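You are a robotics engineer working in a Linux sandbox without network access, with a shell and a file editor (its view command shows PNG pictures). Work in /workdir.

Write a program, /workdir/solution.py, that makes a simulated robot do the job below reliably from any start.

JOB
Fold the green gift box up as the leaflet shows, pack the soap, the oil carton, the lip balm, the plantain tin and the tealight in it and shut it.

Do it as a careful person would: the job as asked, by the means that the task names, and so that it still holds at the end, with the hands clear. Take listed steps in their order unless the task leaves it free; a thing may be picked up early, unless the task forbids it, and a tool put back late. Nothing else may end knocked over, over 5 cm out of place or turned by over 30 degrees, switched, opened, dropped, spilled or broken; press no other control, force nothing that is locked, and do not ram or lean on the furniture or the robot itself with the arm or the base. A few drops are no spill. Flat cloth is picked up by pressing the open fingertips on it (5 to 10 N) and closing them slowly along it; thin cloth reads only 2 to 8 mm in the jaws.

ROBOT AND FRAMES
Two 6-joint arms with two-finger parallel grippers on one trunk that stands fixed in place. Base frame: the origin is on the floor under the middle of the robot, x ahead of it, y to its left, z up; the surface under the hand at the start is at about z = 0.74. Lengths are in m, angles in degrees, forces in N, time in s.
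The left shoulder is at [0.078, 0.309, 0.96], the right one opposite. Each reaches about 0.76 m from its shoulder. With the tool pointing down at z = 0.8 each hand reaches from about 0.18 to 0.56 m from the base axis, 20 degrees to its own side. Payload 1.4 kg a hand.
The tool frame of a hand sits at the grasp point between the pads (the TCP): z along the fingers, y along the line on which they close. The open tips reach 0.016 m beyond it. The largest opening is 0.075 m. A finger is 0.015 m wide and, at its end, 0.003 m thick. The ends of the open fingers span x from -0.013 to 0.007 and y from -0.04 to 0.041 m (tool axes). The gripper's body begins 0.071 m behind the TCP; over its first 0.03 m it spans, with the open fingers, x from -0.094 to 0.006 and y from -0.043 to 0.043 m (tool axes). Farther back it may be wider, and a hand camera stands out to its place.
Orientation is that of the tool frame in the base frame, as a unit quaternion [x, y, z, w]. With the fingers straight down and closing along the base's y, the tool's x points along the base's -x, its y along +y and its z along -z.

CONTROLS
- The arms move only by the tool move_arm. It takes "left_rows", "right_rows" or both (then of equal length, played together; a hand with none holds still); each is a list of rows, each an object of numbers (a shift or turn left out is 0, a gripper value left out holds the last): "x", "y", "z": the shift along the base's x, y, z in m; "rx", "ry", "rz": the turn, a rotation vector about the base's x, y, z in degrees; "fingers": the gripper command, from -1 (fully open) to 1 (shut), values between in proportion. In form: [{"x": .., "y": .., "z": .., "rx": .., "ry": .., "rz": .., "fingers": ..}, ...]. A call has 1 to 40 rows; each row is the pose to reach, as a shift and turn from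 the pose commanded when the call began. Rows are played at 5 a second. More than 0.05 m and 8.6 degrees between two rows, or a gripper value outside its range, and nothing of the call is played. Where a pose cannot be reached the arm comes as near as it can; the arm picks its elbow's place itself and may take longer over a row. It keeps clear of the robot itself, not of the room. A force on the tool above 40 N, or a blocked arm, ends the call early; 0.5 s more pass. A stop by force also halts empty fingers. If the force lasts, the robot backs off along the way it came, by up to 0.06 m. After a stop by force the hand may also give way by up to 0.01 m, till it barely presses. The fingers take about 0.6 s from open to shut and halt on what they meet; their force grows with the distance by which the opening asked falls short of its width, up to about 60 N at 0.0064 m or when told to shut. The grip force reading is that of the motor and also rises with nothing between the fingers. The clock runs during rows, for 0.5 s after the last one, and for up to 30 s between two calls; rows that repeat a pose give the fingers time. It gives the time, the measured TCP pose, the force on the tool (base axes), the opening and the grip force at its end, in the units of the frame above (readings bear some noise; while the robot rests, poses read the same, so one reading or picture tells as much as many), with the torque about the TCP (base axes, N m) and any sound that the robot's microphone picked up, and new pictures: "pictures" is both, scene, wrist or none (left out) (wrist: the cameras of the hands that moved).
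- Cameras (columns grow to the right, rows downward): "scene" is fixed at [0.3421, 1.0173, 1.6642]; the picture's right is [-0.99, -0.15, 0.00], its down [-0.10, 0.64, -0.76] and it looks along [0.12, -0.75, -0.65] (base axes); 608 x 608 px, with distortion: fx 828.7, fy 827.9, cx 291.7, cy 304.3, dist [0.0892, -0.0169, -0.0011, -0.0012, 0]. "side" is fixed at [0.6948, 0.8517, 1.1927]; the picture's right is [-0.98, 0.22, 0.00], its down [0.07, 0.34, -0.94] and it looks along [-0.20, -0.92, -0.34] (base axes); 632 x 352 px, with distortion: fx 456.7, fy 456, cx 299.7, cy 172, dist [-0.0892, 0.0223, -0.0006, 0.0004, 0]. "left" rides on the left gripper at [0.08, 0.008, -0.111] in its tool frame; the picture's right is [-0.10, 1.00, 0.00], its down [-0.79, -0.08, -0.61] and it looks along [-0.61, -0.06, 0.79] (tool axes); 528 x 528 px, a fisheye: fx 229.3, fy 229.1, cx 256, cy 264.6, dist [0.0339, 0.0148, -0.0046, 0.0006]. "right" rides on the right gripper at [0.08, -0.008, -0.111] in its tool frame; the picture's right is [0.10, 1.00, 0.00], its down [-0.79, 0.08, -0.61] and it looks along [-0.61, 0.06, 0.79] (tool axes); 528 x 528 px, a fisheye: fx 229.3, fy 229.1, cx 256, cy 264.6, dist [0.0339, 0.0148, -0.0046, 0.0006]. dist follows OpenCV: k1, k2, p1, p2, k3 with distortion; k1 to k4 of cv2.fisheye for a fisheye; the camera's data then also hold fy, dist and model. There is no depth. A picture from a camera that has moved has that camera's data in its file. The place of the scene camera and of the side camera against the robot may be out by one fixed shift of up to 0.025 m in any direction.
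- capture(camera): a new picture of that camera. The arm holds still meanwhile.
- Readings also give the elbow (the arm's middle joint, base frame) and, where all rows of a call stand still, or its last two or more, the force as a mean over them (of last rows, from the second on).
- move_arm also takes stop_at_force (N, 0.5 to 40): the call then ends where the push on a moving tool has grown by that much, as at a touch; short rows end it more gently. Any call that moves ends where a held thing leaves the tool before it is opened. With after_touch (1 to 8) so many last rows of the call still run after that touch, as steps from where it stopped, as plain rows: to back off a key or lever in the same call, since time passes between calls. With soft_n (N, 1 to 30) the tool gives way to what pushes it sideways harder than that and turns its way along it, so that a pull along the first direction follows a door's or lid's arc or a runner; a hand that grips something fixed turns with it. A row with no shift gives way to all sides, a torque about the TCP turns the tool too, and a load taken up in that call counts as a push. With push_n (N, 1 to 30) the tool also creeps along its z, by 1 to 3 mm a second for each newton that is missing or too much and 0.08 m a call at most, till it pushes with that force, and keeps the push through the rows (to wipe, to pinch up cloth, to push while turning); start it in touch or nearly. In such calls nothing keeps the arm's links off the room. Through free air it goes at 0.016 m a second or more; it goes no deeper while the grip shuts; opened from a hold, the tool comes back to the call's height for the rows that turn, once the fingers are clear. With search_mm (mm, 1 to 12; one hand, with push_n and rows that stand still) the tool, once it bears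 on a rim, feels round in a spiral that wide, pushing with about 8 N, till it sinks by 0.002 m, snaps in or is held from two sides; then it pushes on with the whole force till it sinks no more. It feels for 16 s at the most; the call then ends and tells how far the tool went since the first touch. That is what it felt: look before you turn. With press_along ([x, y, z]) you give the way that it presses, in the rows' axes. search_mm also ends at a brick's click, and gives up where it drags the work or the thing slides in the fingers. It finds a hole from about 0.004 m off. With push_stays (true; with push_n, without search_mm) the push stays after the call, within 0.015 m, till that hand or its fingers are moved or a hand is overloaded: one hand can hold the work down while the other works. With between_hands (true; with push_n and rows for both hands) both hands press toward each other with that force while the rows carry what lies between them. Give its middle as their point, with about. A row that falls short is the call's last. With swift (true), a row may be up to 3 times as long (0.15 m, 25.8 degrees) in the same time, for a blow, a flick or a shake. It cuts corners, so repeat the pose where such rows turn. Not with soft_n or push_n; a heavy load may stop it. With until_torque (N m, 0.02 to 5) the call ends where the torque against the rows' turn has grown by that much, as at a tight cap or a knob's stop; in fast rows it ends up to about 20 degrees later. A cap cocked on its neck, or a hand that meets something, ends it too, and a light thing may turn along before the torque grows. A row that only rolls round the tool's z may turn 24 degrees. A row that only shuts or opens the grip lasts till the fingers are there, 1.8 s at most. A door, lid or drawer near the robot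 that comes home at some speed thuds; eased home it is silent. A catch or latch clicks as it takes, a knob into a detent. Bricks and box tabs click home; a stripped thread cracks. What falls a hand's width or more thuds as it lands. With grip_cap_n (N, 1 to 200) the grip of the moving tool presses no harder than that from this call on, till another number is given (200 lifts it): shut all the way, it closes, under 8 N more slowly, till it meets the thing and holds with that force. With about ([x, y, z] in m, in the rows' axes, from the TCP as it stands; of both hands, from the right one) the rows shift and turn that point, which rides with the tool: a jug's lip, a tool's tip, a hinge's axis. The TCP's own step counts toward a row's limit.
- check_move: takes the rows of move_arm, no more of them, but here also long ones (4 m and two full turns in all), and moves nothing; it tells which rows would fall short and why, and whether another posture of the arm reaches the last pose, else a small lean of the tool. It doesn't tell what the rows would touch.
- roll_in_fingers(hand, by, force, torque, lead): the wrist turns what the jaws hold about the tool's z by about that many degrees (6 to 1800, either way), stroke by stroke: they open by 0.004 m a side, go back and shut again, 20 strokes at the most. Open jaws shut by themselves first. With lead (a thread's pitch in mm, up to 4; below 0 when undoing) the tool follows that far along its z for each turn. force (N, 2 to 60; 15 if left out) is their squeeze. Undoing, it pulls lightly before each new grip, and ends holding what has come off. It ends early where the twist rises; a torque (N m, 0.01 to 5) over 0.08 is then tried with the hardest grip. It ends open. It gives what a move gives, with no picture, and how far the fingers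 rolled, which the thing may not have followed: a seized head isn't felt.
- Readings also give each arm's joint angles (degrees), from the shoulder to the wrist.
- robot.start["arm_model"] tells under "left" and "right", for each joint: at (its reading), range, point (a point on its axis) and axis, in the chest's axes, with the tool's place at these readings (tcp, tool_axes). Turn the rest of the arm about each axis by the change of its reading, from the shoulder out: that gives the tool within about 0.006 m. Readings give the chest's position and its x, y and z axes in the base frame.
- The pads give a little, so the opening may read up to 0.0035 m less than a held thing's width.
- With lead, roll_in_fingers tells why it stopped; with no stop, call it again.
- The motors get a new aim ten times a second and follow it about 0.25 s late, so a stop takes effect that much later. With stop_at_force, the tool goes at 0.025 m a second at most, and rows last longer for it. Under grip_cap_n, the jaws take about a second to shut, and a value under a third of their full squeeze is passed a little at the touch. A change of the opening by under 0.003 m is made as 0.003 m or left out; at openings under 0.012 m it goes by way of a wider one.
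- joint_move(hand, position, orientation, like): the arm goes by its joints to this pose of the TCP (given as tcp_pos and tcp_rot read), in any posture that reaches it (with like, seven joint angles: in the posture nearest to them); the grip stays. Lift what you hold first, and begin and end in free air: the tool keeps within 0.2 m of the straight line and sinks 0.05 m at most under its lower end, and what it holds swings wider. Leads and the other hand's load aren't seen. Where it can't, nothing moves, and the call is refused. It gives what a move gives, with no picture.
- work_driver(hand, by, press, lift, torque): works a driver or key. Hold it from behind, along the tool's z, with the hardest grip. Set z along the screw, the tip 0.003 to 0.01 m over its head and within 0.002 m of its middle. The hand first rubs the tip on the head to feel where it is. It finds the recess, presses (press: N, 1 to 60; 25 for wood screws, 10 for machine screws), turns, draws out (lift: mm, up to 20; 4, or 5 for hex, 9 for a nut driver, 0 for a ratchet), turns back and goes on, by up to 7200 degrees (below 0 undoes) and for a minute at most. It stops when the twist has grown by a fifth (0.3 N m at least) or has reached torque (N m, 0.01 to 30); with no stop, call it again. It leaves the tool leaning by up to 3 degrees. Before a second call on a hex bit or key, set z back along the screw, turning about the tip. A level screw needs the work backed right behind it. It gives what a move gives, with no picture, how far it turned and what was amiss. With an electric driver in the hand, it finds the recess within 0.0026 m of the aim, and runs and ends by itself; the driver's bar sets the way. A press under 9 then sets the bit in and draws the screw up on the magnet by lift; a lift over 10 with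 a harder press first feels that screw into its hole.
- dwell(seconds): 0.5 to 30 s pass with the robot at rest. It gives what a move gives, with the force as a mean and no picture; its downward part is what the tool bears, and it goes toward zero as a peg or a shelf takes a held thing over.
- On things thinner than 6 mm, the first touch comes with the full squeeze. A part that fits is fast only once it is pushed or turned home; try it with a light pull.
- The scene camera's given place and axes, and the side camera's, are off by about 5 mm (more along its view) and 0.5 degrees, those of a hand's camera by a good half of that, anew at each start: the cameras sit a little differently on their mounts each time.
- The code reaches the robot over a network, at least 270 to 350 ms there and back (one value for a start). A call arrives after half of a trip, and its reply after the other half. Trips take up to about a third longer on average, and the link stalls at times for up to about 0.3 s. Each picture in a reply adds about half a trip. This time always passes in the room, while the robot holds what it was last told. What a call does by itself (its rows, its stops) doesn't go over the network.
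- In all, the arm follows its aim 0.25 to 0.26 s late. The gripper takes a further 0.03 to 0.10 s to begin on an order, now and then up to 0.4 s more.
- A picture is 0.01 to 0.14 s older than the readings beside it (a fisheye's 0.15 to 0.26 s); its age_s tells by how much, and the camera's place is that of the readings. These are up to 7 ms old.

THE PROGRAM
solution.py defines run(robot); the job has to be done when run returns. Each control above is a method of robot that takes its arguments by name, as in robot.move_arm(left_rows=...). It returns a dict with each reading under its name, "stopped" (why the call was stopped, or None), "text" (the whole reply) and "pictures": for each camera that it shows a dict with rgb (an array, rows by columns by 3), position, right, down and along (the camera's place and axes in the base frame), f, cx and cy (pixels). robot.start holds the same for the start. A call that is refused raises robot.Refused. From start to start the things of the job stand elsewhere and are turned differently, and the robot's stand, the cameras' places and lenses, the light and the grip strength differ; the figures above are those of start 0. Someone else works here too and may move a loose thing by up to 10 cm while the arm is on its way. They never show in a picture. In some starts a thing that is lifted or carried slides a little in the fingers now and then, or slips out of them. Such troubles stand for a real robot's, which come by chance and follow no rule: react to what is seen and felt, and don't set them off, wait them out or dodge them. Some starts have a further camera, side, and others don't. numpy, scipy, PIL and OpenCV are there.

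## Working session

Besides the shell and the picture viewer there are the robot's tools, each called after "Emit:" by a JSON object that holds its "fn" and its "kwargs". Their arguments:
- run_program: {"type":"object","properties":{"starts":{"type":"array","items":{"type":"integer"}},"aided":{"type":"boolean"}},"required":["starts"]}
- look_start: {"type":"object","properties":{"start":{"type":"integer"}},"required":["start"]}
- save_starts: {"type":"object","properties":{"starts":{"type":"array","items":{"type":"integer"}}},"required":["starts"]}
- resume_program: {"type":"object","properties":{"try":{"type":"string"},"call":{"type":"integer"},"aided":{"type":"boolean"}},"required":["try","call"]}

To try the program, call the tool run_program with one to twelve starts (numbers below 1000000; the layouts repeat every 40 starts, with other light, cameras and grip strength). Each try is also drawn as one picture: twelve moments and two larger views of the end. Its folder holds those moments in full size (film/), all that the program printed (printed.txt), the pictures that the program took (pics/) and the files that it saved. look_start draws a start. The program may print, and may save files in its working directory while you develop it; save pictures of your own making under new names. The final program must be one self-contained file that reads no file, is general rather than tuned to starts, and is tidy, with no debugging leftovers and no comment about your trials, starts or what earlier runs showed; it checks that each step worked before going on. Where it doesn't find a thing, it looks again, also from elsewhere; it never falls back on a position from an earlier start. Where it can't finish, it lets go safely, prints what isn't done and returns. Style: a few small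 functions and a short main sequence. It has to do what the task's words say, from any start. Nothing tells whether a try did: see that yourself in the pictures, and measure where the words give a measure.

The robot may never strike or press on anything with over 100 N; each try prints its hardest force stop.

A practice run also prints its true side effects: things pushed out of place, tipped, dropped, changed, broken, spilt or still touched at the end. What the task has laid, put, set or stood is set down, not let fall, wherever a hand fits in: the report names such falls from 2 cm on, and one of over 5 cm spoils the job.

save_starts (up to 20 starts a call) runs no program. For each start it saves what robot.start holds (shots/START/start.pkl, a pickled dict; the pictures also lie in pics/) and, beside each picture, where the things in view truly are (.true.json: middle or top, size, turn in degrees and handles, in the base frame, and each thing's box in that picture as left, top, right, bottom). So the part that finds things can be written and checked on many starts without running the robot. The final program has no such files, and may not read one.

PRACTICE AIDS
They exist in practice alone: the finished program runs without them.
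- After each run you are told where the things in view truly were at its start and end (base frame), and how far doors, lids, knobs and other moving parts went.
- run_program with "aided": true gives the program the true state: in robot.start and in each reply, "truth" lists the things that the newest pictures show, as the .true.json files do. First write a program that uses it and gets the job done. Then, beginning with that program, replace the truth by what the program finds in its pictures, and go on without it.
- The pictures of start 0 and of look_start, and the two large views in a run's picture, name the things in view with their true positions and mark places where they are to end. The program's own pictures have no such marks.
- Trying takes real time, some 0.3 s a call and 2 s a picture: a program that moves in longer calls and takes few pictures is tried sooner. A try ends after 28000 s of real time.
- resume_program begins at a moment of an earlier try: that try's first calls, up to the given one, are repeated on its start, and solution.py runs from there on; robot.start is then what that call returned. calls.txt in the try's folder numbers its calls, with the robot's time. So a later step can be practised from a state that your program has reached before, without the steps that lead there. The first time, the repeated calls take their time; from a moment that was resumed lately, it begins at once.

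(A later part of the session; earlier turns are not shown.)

```bash
cd /workdir; ls; wc -l src/*.py; cat src/5_fold.py
```

```text
__pycache__
box.py
brief.py
build.py
cam.py
coll.py
dev.py
finger.py
fit0.py
kin.py
last.sh
lg.py
lib.py
main.py
mock.py
mont.py
old
ops.py
ops_anchor.py
pics
plan.py
replay.py
runs
shots
solution.py
src
start0
steps.py
v
work.py
  244 src/1_base.py
  249 src/2_vision.py
  251 src/3_arms.py
  127 src/4_plan.py
  341 src/5_fold.py
  145 src/6_pack.py
   65 src/7_main.py
 1422 total
# ---------------------------------------------------------------- folding

# How far a panel reaches from its crease, how far from the crease's middle it may be worked, the tool's leans.
SIZES = {"side": (47.6, 40, (45, 36)), "wing": (40, 8, (45, 36)), "flap": (37.4, 60, (45, 36)),
         "top": (54, 20, (55, 46)), "front": (50.4, 20, (55, 46))}


def approach(arm, way):
    """Goes to a way above the work and looks from there whether the box is still where it was."""
    planned = arm.cell.spot
    arm.travel(way)
    arm.cell.look(arm)
    if (abs(arm.cell.spot - planned) > [25, 25, 8]).any():
        raise Blocked("the box has moved")


def until(done, tries, complaint):
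    """Makes a step repeat till it is done. After a mishap the hands back off first."""
    def repeated(step):
        def run_step(cell, *what):
            for _ in range(tries):
                if done(cell, *what):
                    return
                try:
                    step(cell, *what)
                except Blocked:
                    cell.back_off()
            if not done(cell, *what):
                raise Failed(complaint.format(*what))
        return run_step
    return repeated


def attempts(what, count, done):
    """Counts tries at a step until it is done."""
    for k in range(count):
        if done():
            return
        yield k
    if not done():
        raise Failed(what)


def pin(cell, hold, force):
    """Sets the shut fingers on the blank and presses it down."""
    arm, (spot, R) = cell.arms[hold.hand], hold.style
    approach(arm, pointing(carry(cell.box(), [*spot, 80]), R))
    arm.move(*[pointing(carry(cell.box(), [*spot, CARD + z]), R, press) for z, press in
               ((30, 0), (20, 0), (12, 0), (7, 0), (3, 0), (0, 0), (0, 2), (0, 5), (0, 9), (0, force))])


def fold_of(cell, name):
    return cell.angles[name] + (cell.angles["inner"] if name == "top" else 0)


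def is_flat(cell, name):
    return name != "front" and fold_of(cell, name) < 9


def strokes(cell, name):
    """The stances for the next stroke at a panel, best first."""
    panel, (length, span, leans), options = PANELS[name], SIZES[name.split()[-1]], []
    for (hand, flip, sway), aside, lean in product(stances(), np.linspace(-span, span, 5 if span > 30 else 3), leans):
        spot = panel.hinge + rz(panel.out)[:2, 1] * aside
        at = in_plane(cell.box(), spot, panel.out, flip, sway)
        if is_flat(cell, name):
            ways = [at(-6, CARD, min(lean, 45), OPEN), *[at(length + 6, z, -9, length + 6, OUTER) for z in (0, 20)]]
        else:
            inset = 6 if name == "front" else 0.7 * length
            ways = [at(-inset, CARD, lean, OPEN), at(-inset, CARD, lean, 15), at(-inset, CARD, 0, OPEN)]
        if carry(ways[0].pose, TIP)[0] > cell.table_edge:
            options.append(Option(hand, ways + [at(-25, 65, 0, OPEN)],
                                  0.2 * abs(sway) + 0.06 * abs(aside) + 0.9 * (leans[0] - lean),
                                  ((tuple(spot), panel.out, flip, sway), lean)))
    return ranked(options, obstacles(cell, [name]))


def prise(arm, at, length, lean):
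    """Starts a flat panel: one fingertip pins the blank, the other nips the panel's edge and tips it up."""
    width, edge = length + 6, length - 3
    level, anchor = -atan(CARD, width), edge - width
    arm.move(*[at(length + 6, z, -9, width, OUTER) for z in (20, 8)], step=12)
    arm.settle()
    arm.move(*[at(length + 6, z, -9, width, OUTER, outer=(0, press)) for z, press in ((4, 0), (0, 0), (0, 3))],
             *[at(x, 0, -9, width, OUTER, outer=(-2, 3)) for x in (length + 3, length, edge)],
             *[at(edge, 0, a, width, OUTER, outer=(0, 3)) for a in (-6, level)],
             at(edge, 0, level, width, OUTER, (0, 9.5), (0, 13)))
    arm.way = arm.way._replace(width=0)
    arm.move(at(anchor, CARD, level, width, INNER, (0, 9.5), (0, 13), ask=0), wait=1, cap=8)
    arm.move(at(anchor, CARD, level, width, inner=(0, 17), ask=0),
             *[at(anchor, CARD, a, width - 2, inner=(0, 17), ask=0) for a in np.linspace(level, lean, 8)[1:]],
             turn=8, wait=1, cap=8)
    arm.way = arm.way._replace(width=arm.width())
    return anchor, lean


def set_anchor(arm, at, anchor, width, height):
    arm.move(*[at(anchor + out, z, 0, width) for out, z in ((9, height + 20), (9, height + 10), (9, 13), (0, 11))], step=12)
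    arm.settle()
    arm.move(at(anchor, 7, 0, width), *[at(anchor, CARD, 0, width, inner=(0, press)) for press in (0, 2, 19)])


def squash(arm, at, length, angle, lean, most, hold):
    """Bends a started panel to most: one fingertip pins the blank, the other finger rolls the panel over."""
    height, inset = length * sin(angle), min(69 - length * cos(angle), 0.9 * length)
    set_anchor(arm, at, -inset, min(OPEN, inset + length * cos(angle) + 12), height)
    path = []
    for a in np.linspace(0, lean, 8):
        ahead = min(np.degrees(np.arcsin(min((height + inset * sin(a)) / length, 1))), most - a)
        path.append((a, inset * cos(a) + length * cos(ahead) - 3))
        if a + ahead >= most:
            break
    else:
        while -length * cos(most) > inset + (length * sin(most) - CARD / 2) * sin(a) / cos(a) - 1:
            most -= 1
        path += [(a, width) for width in np.linspace(path[-1][1], (inset * sin(most) + CARD / 2) / sin(most - a), 7)[1:]]
    arm.move(*[at(-inset, CARD, a, width, inner=(0, 19)) for a, width in path], turn=8, wait=2, cap=10)
    arm.cell.call("dwell", seconds=hold)
    return -inset, a


def tip_front(arm, at, length, angle, lean):
    """Starts the front wall by the raised panel at its end."""
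    inset = np.clip(OPEN - length - 54 * cos(angle) - 4, 4, 9)
    set_anchor(arm, at, -inset, OPEN, 54)
    arm.move(*[at(-inset, CARD, 0, width, inner=(0, 19)) for width in np.linspace(OPEN, inset + length, 5)], cap=10)
    arm.way = arm.way._replace(width=0)
    arm.move(*[at(-inset, CARD, a, inset * cos(a) + length, inner=(0, 19), ask=0)
               for a in (0, 0, 0, *np.linspace(0, lean, 10))], turn=8, wait=2, cap=10)
    arm.way = arm.way._replace(width=arm.width())
    return -inset, lean


def stroke(arm, name, at, lean, most):
    """Bends a panel further, lets go and looks how it stays."""
    cell, length = arm.cell, SIZES[name.split()[-1]][0]
    try:
        if name == "front":
            anchor, lean = tip_front(arm, at, length, fold_of(cell, "top") + fold_of(cell, name), lean)
        elif is_flat(cell, name):
            anchor, lean = prise(arm, at, length, min(lean, 45))
        else:
            anchor, lean = squash(arm, at, length, fold_of(cell, name), lean, most,
                                  0.5 if name == "flap" or fold_of(cell, name) < 30 else 10)
        arm.move(at(anchor, CARD, lean, OPEN, inner=(0, 12)), at(anchor, CARD, lean - 8, OPEN, inner=(0, 4)),
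                 at(anchor, 8, 0.45 * lean, OPEN), at(anchor, 20, 0.2 * lean, OPEN), turn=8)
    except Blocked:
        arm.move(arm.way._replace(width=OPEN))
    arm.move(at(-5 if name == "front" else -25, length + 20, 0, OPEN), turn=8)
    cell.look(arm, {name: ANY_ANGLE}, *[{ear: range(-30, 7, 3)} for ear in PANELS if PANELS[ear].parent == name and "ear" in ear.split()])


def crease(cell, name, rest, station, most=165):
    """Creases a panel with one hand until it stays at rest or more; a stance that fails thrice is changed."""
    used = []

    @until(lambda cell: fold_of(cell, name) >= rest, 18, f"the {name} is not creased")
    def next_stroke(cell):
        found = strokes(cell, name)
        if handles(cell) and (not found or found[0][0] < 18):
            slide(cell, station)
            found = strokes(cell, name)
        if not found:
            raise Failed(f"the {name} is out of reach")
        keys = [(is_flat(cell, name), option.hand, *option.style) for _, option, _ in found]
        key = keys[np.argmax([score - 5 * (used.count(key) // 3) for (score, _, _), key in zip(found, keys)])]
        arm, stance, lean = cell.arms[key[1]], *key[2:]
        above = in_plane(cell.box(), *stance)(-25, 70, 0, OPEN)
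        if (abs(between(arm.way.pose, above.pose)) > [40, 40, 40, 5, 5, 8]).any():
            cell.arms[-arm.hand].park()
            approach(arm, above)
        used.append(key)
        stroke(arm, name, in_plane(cell.box(), *stance), lean,
               min(165, most + 8 * sum(not was_flat for was_flat, *_ in used[:-1])))

    next_stroke(cell)


def handles(cell):
    return [side for side in ("near side", "far side") if cell.angles[side] > 55]


def slide_way(cell, spot, style, height, width):
    side, flip, sway = style
    at = in_plane(on_table(*spot), PANELS[side].hinge, PANELS[side].out, flip, sway)
    return at(15 * cos(cell.angles[side]), height, 0, width, 0)


@until(lambda cell, goal: (abs(cell.spot - goal) < [10, 15, 4]).all(), 5, "the box cannot be slid into reach")
def slide(cell, goal):
    """Takes the box by a raised side and slides it to a goal."""
    found = ranked(Option(hand, [slide_way(cell, spot, style, z, 30) for z in (25, 80) for spot in (cell.spot, goal)],
                          0.3 * abs(sway), style)
                   for side in handles(cell)
                   for hand, flip, sway in stances(range(-20, 21, 10)) for style in [(side, flip, sway)])
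    if not found:
        raise Failed("the box is out of reach")
    arm, style = cell.arms[found[0][1].hand], found[0][1].style
    cell.arms[-arm.hand].park()
    approach(arm, slide_way(cell, cell.spot, style, 75, 40))
    arm.move(*[slide_way(cell, cell.spot, style, 22, width) for width in (40, 12, 0)], step=12, wait=1, cap=45)
    arm.move(slide_way(cell, goal, style, 24, 0), step=8, turn=3, wait=1, cap=45)
    arm.settle(cap=45)
    arm.move(*[slide_way(cell, goal, style, z, width) for z, width in ((23, 15), (23, 30), (75, 40))], step=12)
    cell.spot = np.array(goal, float)
    cell.look(arm)


def ear_ways(cell, name, flip, skew, start):
    """The ways to pinch an ear from above, to swing it well past square, and to let it go."""
    side = PANELS[name].parent
    u, v = np.sign(PANELS[name].hinge) * (abs(np.array(PANELS[name].hinge)) + [28, 36])
    grasp = on_panel(cell.box(), name, (u, v), PANELS[side].out + 180 + skew, flip)

    def at(angle, width=0, back=0):
        return grasp({name: angle, side: 84}, width, back)

    offset = (grasp(cell.angles, 0).pose - at(start).pose)[:3, 3]
    down = [Way(pose(share * offset) @ at(start, 0, back).pose, width)
            for share, width, back in ((1, 55, 45), (1, 55, 0), (0.6, 25, 0), (0, 12, 0), (0, 0, 0))]
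    return down, [at(a) for a in np.linspace(start, 150, 12)[1:]], [at(120), at(100, 4), at(90, 20), at(90, 20, 45)]


def ear_pair(cell, name):
    options = []
    for hand, flip, skew, turned in product(NAME, (1, -1), range(-20, 21, 10), (0, 10, 20, 30)):
        style = flip, skew, cell.angles[name] + turned
        down, swing, up = ear_ways(cell, name, *style)
        options.append(Option(hand, [*down[:2], *swing[1::3], up[-1]], 0.2 * abs(skew) + 0.3 * turned, style))
    return best_pair(cell, options, list(product((-50, 0, 50), (-140, -180) if "front" in name else (105, 140))))


def work_with_hold(cell, pair, force, what):
    """Pins the blank for the best of some pairs. Returns the working arm and its style."""
    cell.park()
    _, work, hold = pair
    if not work:
        raise Failed(f"the {what} is out of reach")
    pin(cell, hold, force)
    return cell.arms[work.hand], work.style


@until(lambda cell, name, station: cell.angles[name] >= 68, 4, "the {} is not turned in")
def turn_ear(cell, name, station):
    """Turns an ear in while the other hand pins the blank."""
    slide(cell, station)
    arm, style = work_with_hold(cell, ear_pair(cell, name), 14, name)
    approach(arm, ear_ways(cell, name, *style)[0][0])
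    down, swing, up = ear_ways(cell, name, *style)
    arm.move(*down[1:], step=12, wait=1, cap=15)
    arm.move(*swing, turn=8, wait=8, cap=15)
    held = arm.width() > 1.2
    arm.move(*up, step=12, turn=8)
    cell.look(arm, {name: range(74, 91, 2) if held else ANY_ANGLE})
    cell.park()


def roll_ways(cell, u, flip, sway):
    """Ways that push the front wall up from outside, and ways that roll the inner wall over it."""
    at = in_plane(cell.box(), (u, 0), 90, flip, sway)

    def raising(angle, force=0, along=30, out=0, up=0, width=74):
        v = 66.5 + along * cos(angle) + CARD / 2 * sin(angle) + out
        z = CARD / 2 * (1 - cos(angle)) + along * sin(angle) + up
        return at(v, z, -40, width, OUTER, outer=(-force * sin(angle), -0.5 * force * cos(angle)))

    def rolling(angle, inward=0, down=0, squeeze=0):
        top = np.interp(angle, [0, 105, 165, 180], [0, 98, 98, 92])
        v = 66.5 - 6.9 * sin(top) - 25 * sin(angle) + CARD / 2 * cos(angle) - 67.9
        z = 50.4 + 6.9 * cos(top) + 25 * cos(angle) + CARD / 2 * sin(angle) - 25
        return at(67.9, 25, -atan(z, -v), np.hypot(v, z) - squeeze, OUTER, outer=(-inward, down))

    return at, raising, rolling


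def roll_pair(cell):
    options = []
    for (hand, flip, sway), u in product(stances(range(-20, 21, 10)), (-20, 0, 20)):
        at, raising, rolling = roll_ways(cell, u, flip, sway)
        ways = [raising(25, out=15), raising(90), rolling(95), at(68, 14, 0, 34, OUTER)]
        options.append(Option(hand, ways, 0.4 * abs(sway) + 0.1 * abs(u), (u, flip, sway)))
    return best_pair(cell, options, list(product((-50, 0, 50), (-40, -55))))


@until(lambda cell: cell.angles["inner"] > 70, 4, "the front wall is not locked")
def lock_front(cell):
    """Rolls the front wall over the ears and squeezes it till its tabs click into the floor."""
    arm, style = work_with_hold(cell, roll_pair(cell), 18, "front wall")
    start, cell.heard = cell.angles["front"], ""
    approach(arm, roll_ways(cell, *style)[1](start, out=40, up=40))
    at, raising, rolling = roll_ways(cell, *style)
    arm.move(raising(start, along=40, out=25), step=10)
    arm.settle()
    arm.guide(raising(start, out=6), raising(start + 12, 2), raising(55, 4), raising(67, 5), raising(76, 6),
              raising(83, 7, 27), raising(87, 7, 25), raising(89, 7, 25, width=60),
              rolling(90, 6, 2), rolling(97, 4, 5), rolling(106, 2, 6), rolling(118, 2, 6, 1),
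              rolling(130, 3, 6, 1), rolling(142, 4, 5, 1), rolling(152, 4, 4, 1), cap=30)
    arm.move(at(70, 14, 0, 34, OUTER), step=10, wait=1, cap=30)
    arm.settle(2)
    arm.move(at(68, 14, 0, 24, OUTER, ask=0), wait=4, cap=45)
    arm.move(*[at(68, 14, -a, width, OUTER, outer=(0, 3), ask=0) for a, width in ((5, 22), (10, 19), (5, 12), (0, 10))],
             turn=3, wait=3, cap=45)
    arm.move(at(78, 14, 0, 30, OUTER), wait=2)
    arm.move(at(78, 85, 0, 30, OUTER), step=15)
    if "click" in cell.heard:
        cell.angles.update(front=90, top=85, inner=95)
        cell.look(arm)
    else:
        cell.angles.update(top=65, inner=40)
        cell.look(arm, {"front": range(20, 100, 5), "inner": range(0, 61, 10)})
    cell.park()


def lead_ways(cell, flip, sway):
    """The ways to pinch the flap, to raise the lid and the back wall by it, and to let it go."""
    grasp = on_panel(cell.box(), "flap", (0, -263), 90 + sway, flip)

    def at(back, width=0, away=0):
        return grasp({**cell.angles, "back": back, "lid": back / 8}, width, away)

    return ([at(0, 30, 45), at(0, 30), at(0, 12), at(0)], [at(a) for a in range(8, 58, 8)],
            [at(45), at(35), at(26), at(26, 25), at(26, 25, 45)])


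def lead_pair(cell):
    options = [Option(hand, [down[0], down[1], *swing[2::2]], 0.3 * abs(sway), (flip, sway))
               for hand, flip, sway in stances(range(-20, 21, 10)) for down, swing, _ in [lead_ways(cell, flip, sway)]]
    return best_pair(cell, options, list(product((-40, 0, 40), (-10, 10))))


@until(lambda cell: cell.angles["back"] + cell.angles["lid"] >= 22, 3, "the back wall is not up")
def raise_back(cell):
    """Raises the back wall, with the lid on it, while the other hand pins the floor."""
    arm, style = work_with_hold(cell, lead_pair(cell), 18, "flap")
    approach(arm, lead_ways(cell, *style)[0][0])
    down, swing, up = lead_ways(cell, *style)
    arm.move(*down[1:], step=12, wait=1, cap=15)
    arm.move(*swing, step=15, wait=6, cap=15)
    arm.move(*up, step=15)
    cell.look(arm, {"back": range(0, 61, 4), "lid": range(-8, 41, 4)}, {"flap": ANY_ANGLE})
    cell.park()
```

```bash
cd /workdir; cat src/3_arms.py src/7_main.py; cat solution.py
```

```text
# ---------------------------------------------------------------- moving

OPEN = 75.0
FRICTION = np.array([0.45, 1.3, 0.9, 0.65, 0.55, 0.7])  # how far each joint trails its aim
STIFFNESS = np.radians([80, 80, 80, 30, 10, 10]) * 1000  # N mm a degree

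# A true pose of the tool, the opening to ask for, and the force and moment to put on the work.
Way = namedtuple("Way", "pose width load", defaults=[np.zeros(6)])


def push(lever, force):
    return np.r_[force, np.cross(lever, force)]


def lifted(way, height):
    return way._replace(pose=pose([0, 0, height]) @ way.pose)


class Arm:
    """One arm, moved so as to make up for its soft joints and its false readings."""

    def __init__(self, cell, hand):
        self.cell, self.hand, self.name = cell, hand, NAME[hand]
        self.sent = self.reading()
        self.way = Way(self.sent, OPEN)
        self.error, self.shift, self.lead, self.adrift = np.zeros(6), np.eye(4), np.zeros(6), False
        picture = Picture(cell.reply["pictures"][self.name])
        self.mount = camera_mount(picture, np.linalg.inv(self.sent) @ picture.pose, self.width())

    def reading(self):
        position, turn = (self.cell.reply[f"{self.name}_tcp_{what}"] for what in ("pos", "rot"))
        return pose(1000 * np.array(position), Rotation.from_quat(turn).as_matrix())

    def width(self):
        return 1000 * self.cell.reply[self.name + "_width"]

    def joints(self):
        return joints_for(self.hand, self.reading())[0]

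    def where(self):
        return self.shift @ tool_at(self.hand, self.joints() + self.error)

    def joints_at(self, T):
        """What the joints read when the tool is truly at T."""
        return joints_for(self.hand, np.linalg.inv(self.shift) @ T)[0] - self.error

    def miss(self, T):
        """What the fingertips lack to be where pose T has them."""
        return carry(T, TIP) - carry(self.where(), TIP)

    def move(self, *ways, step=30, turn=6, wait=0, cap=200):
        rows, before = [], self.joints_at(self.way.pose)
        for way in ways:
            last = self.way
            least = 1 + max(np.linalg.norm((way.load - last.load)[:3]) / 4, abs(way.width - last.width) / 30)
            poses = line(last.pose, way.pose, step, turn, least)
            for k, T in enumerate(poses, 1):
                share, q = k / len(poses), self.joints_at(T)
                self.lead, before = np.clip(self.lead + 6 * (q - before), -FRICTION, FRICTION), q
                give = torques(self.hand, q, last.load + share * (way.load - last.load)) / STIFFNESS
                aim = np.clip(q + give + self.lead, LOWEST + 4, HIGHEST - 4)
                rows.append((tool_at(self.hand, aim), last.width + share * (way.width - last.width)))
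            self.way = way
        self.play(rows + rows[-1:] * wait, cap)

    def settle(self, times=1, cap=200):
        """Corrects what is left between the pose and its aim."""
        for _ in range(times):
            if np.linalg.norm(self.miss(self.way.pose)) > 1.2:
                q = self.joints()
                short = self.joints_at(self.way.pose) - q
                ahead = joints_for(self.hand, self.sent)[0] - q
                further = short + np.sign(short) * np.maximum(0.9 * FRICTION, ahead * np.sign(short))
                ahead = np.where(abs(short) > 0.08, further, ahead)
                self.lead = np.clip(ahead - short, -FRICTION, FRICTION)
                aim = np.clip(q + ahead, LOWEST + 4, HIGHEST - 4)
                self.play([(tool_at(self.hand, aim), self.way.width)] * 2, cap)

    def guide(self, *ways, cap):
        """Goes through the ways one by one, adding what the fingertips lag behind."""
        extra = np.zeros(3)
        for way in ways:
            self.move(way._replace(pose=pose(extra) @ way.pose), step=10, wait=1, cap=cap)
            extra += 0.5 * self.miss(way.pose)
            extra *= min(1, 20 / np.linalg.norm(extra))

    def play(self, aims, cap=200):
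        """Sends aims as rows. A stop because card slid out of the fingers does not end them."""
        while aims:
            starts = [self.sent] + [T for T, _ in aims]
            aims = [(T, width) for start, (end, width) in zip(starts, aims) for T in line(start, end, 48, 8.3)]
            rows = [dict(zip(("x", "y", "z", "rx", "ry", "rz"),
                             (between(self.sent, T) / [1000, 1000, 1000, 1, 1, 1]).tolist()),
                         fingers=float(np.clip(1 - 2 * width / OPEN, -1, 1))) for T, width in aims[:40]]
            reply = self.cell.call("move_arm", **{self.name + "_rows": rows}, grip_cap_n=cap, pictures="none")
            self.sent, done = aims[len(rows) - 1][0], len(rows)
            short = [float(m) for m in re.findall(r"short by ([\d.]+) m", reply["text"])]
            self.adrift |= bool(short)
            if reply["stopped"] or max(short, default=0) > 0.025:
                row = re.search(r"row (\d+)", reply["stopped"] or "")
                self.after_stop()
                if "held thing" not in (reply["stopped"] or ""):
                    self.way, self.lead = Way(self.where(), self.width()), np.zeros(6)
                    raise Blocked(reply["stopped"] or "out of reach")
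                done = max(0, min(int(row.group(1)) if row else done, done) - 2)
                aims[done:done + 1] = [(T, aims[done][1]) for T in line(self.sent, aims[done][0], 48, 8, 4)]
            aims = aims[done:]

    def after_stop(self):
        """A stop leaves both arms aiming where they stand, so one that was pressing presses anew."""
        other = self.cell.arms[-self.hand]
        pressing = other.sent
        for arm in (self, other):
            arm.sent, arm.adrift = arm.reading(), True
        if other.way.load.any():
            other.play([(T, other.way.width) for T in line(other.sent, pressing, 15, 4)])

    def realign(self):
        """In free air after a stop, tells the robot the aim outright."""
        if self.adrift:
            try:
                self.cell.call("joint_move", hand=self.name, position=(self.sent[:3, 3] / 1000).tolist(),
                               orientation=Rotation.from_matrix(self.sent[:3, :3]).as_quat().tolist())
                self.adrift = False
            except self.cell.robot.Refused:
                pass

    def travel(self, way, cap=200):
        """Goes up, over everything on the table, and down to a way."""
        def over(T):
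            low = carry(T, hand_points(max(way.width, self.way.width)))[:, 2].min()
            return pose([0, 0, max(0, clear - low)]) @ T

        clear = max(self.cell.edges()[:, 2].max(), TABLE + 50) + 25
        first, last = (joints_for(self.hand, over(T))[0] for T in (self.way.pose, way.pose))
        path = [over(tool_at(self.hand, q)) for q in np.linspace(first, last, int(abs(last - first).max() / 5) + 2)]
        self.move(Way(path[0], self.way.width), *[Way(T, way.width) for T in path[1:]], way, step=45, turn=8, cap=cap)

    def park(self):
        home = Way(pose([280, -450 * self.hand, 960], rz(-30 * self.hand) @ DOWN), OPEN)
        if np.linalg.norm(between(self.way.pose, home.pose)) > 1:
            self.travel(home)
        self.realign()

    def rise(self):
        """Takes the weight off and leaves upward."""
        free = Way(self.way.pose, self.way.width)
        self.move(*[lifted(free, z) for z in (0, 5, 12, 25, 60)])


# ---------------------------------------------------------------- the robot and what it knows

ANY_ANGLE = range(-2, 132, 2)
JOINT_ERROR = [0.7, 0.8, 1.3, 2.3, 2.3, 2.5]


class Cell:
    """The robot with its beliefs: the box's place and angles, the scene camera's and the joints' errors."""

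    def __init__(self, robot):
        self.robot, self.reply, self.heard = robot, robot.start, ""
        self.arms = {hand: Arm(self, hand) for hand in NAME}
        self.angles = dict.fromkeys(list(PANELS)[1:], 0.0)
        self.spot = np.array([420.0, 0, 0])
        self.errors = np.zeros(18)
        self.errors_cov = np.diag(np.r_[[12] * 3, [0.4] * 3, JOINT_ERROR, JOINT_ERROR] ** 2)
        self.things, self.table_edge = [], 0

    def call(self, control, **arguments):
        reply = getattr(self.robot, control)(**arguments)
        self.reply = {**self.reply, **reply}
        self.heard += " ".join(re.findall(r"heard.*", reply["text"]))
        return reply

    def capture(self, camera):
        return Picture(self.call("capture", camera=camera)["pictures"][camera])

    def box(self):
        return on_table(*self.spot)

    def edges(self, without=()):
        """Points on the panels' edges, in the base frame."""
        pick = ~np.isin(EDGE_PANEL, with_children(without))
        return place(self.box() @ panel_poses(self.angles), EDGE_PANEL[pick], EDGE[pick])

    def park(self):
        for arm in sorted(self.arms.values(), key=lambda arm: arm.way.load.any()):
            if arm.way.load.any():
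                arm.rise()
            arm.park()

    def back_off(self):
        """Lets go with both hands, clears the work and looks."""
        for arm in sorted(self.arms.values(), key=lambda arm: arm.way.load.any()):
            for _ in range(3):
                with suppress(Blocked):
                    arm.move(arm.way._replace(width=min(OPEN, arm.width() + 15) * (not arm.way.load.any())))
                    arm.rise()
                    break
            arm.realign()
        self.park()
        self.look()

    def look(self, arm=None, *loose):
        """Finds the box anew with the scene camera and with an arm's own.

        Each of loose names panels that may have turned, with the angles to try for them.
        Returns the pictures, each with its camera's true pose.
        """
        if arm:
            arm.realign()
            self.call("dwell", seconds=0.5)
        pictures = [self.capture("scene")] + ([self.capture(arm.name)] if arm else [])
        joints = arm.joints() if arm else None
        own = slice(12, 18) if arm and arm.hand == RIGHT else slice(6, 12)

        def cameras(x):
            found = [pictures[0].pose @ nudge(x[:6])]
            if arm:
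                found.append(base_shift(arm.hand, x[own]) @ tool_at(arm.hand, joints + x[own] + x[18:24]) @ arm.mount)
            return found

        def views(x):
            return np.linalg.inv(cameras(x)) @ on_table(*x[24:27])

        def fit(start, free, panels, reaches):
            angles = np.array(list(self.angles.values()))
            lying = panel_poses(self.angles)[1:, 2, 2] > cos(2)
            cov = np.diag(np.r_[np.zeros(18), [0.6] * 6, 15, 15, 5, np.where(lying, 0.3, 2.5)] ** 2)
            cov[:18, :18] = self.errors_cov
            return fit_edges(pictures, lambda x: views(x)[:, None] @ panel_poses(dict(zip(self.angles, x[27:]))),
                             np.r_[self.errors, np.zeros(6), start[24:27], angles], cov,
                             np.r_[start[:27], angles], free, panels, reaches)

        moving = with_children([name for group in loose for name in group])
        still = [k for k in INDEX.values() if k not in moving]
        greenest = best_place(pictures[0], pictures[0].pose @ nudge(self.errors[:6]), self.angles, still, self.spot)
        x = max((fit(np.r_[self.errors, np.zeros(6), spot], np.r_[:6, 24:27], still, np.c_[[12, 12, 8, 5, 3, 2]])
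                 for spot in (self.spot, greenest)), key=lambda result: result[2])[0]
        x = fit(x, np.r_[:6, own, 18:27], still, [(2, reach) for reach in (25, 18, 12, 7, 4, 3)])[0]
        for group in loose:
            choices = [dict(zip(group, angles)) for angles in product(*group.values())]
            self.angles.update(best_angles(pictures, views(x), self.angles, choices))
        x, cov, self.support = fit(x, np.r_[:6, own, 18:len(x)], list(INDEX.values()), ((3, 5), (2, 3), (2, 2)))
        self.errors, self.errors_cov, self.spot = x[:18], cov[:18, :18], x[24:27]
        self.angles = dict(zip(self.angles, x[27:]))
        if arm:
            arm.error, arm.shift = x[own] + x[18:24], base_shift(arm.hand, x[own])
        return list(zip(pictures, cameras(x)))


# ---------------------------------------------------------------- shutting

def shut(cell):
    pass


# ---------------------------------------------------------------- the job

def survey(cell):
    """Finds the blank and the things, and from them how far the table surely reaches."""
    cell.park()
    for _ in range(2):
        cell.look()
    things = things_to_pack()
    search(cell, things)
    cell.things = things
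    cell.table_edge = min(cell.edges()[:, 0].min() + 12, *(thing.spot[0] - 25 for thing in things))


def stations(cell):
    """Where the box has to lie for its near side, for its ears, and in the end, wholly on the table."""
    return [np.array([max(x, cell.table_edge + least), 0, 0]) for x, least in ((420, 105), (370, 25), (400, 108))]


def raise_sides(cell):
    for_near_side, for_ears, _ = stations(cell)
    found = strokes(cell, "near side")
    if cell.spot[0] < 400 and (not found or found[0][0] < 8):
        crease(cell, "far side", 58, for_ears)
    crease(cell, "near side", 81, for_near_side)
    slide(cell, for_ears)
    crease(cell, "far side", 81, for_ears)


def turn_ears(cell):
    for name in ("far front ear", "near front ear", "far back ear", "near back ear"):
        turn_ear(cell, name, stations(cell)[1])


def fold_front(cell):
    crease(cell, "top", 76, stations(cell)[1])
    crease(cell, "front", 17, stations(cell)[1])
    lock_front(cell)


def fold_lid(cell):
    _, for_ears, final = stations(cell)
    crease(cell, "far wing", 84, for_ears)
    slide(cell, final)
    crease(cell, "near wing", 84, final)
    crease(cell, "flap", 52, final, most=108)
    raise_back(cell)


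def run(robot):
    cell = Cell(robot)
    survey(cell)
    clear_way(cell, stations(cell))
    raise_sides(cell)
    turn_ears(cell)
    fold_front(cell)
    fold_lid(cell)
    for thing in list(cell.things):
        pack(cell, thing)
    shut(cell)
import sys; sys.path.insert(0,'/workdir')
import dev, main as M, numpy as np
def run(robot): dev.start(robot,M.run)
```

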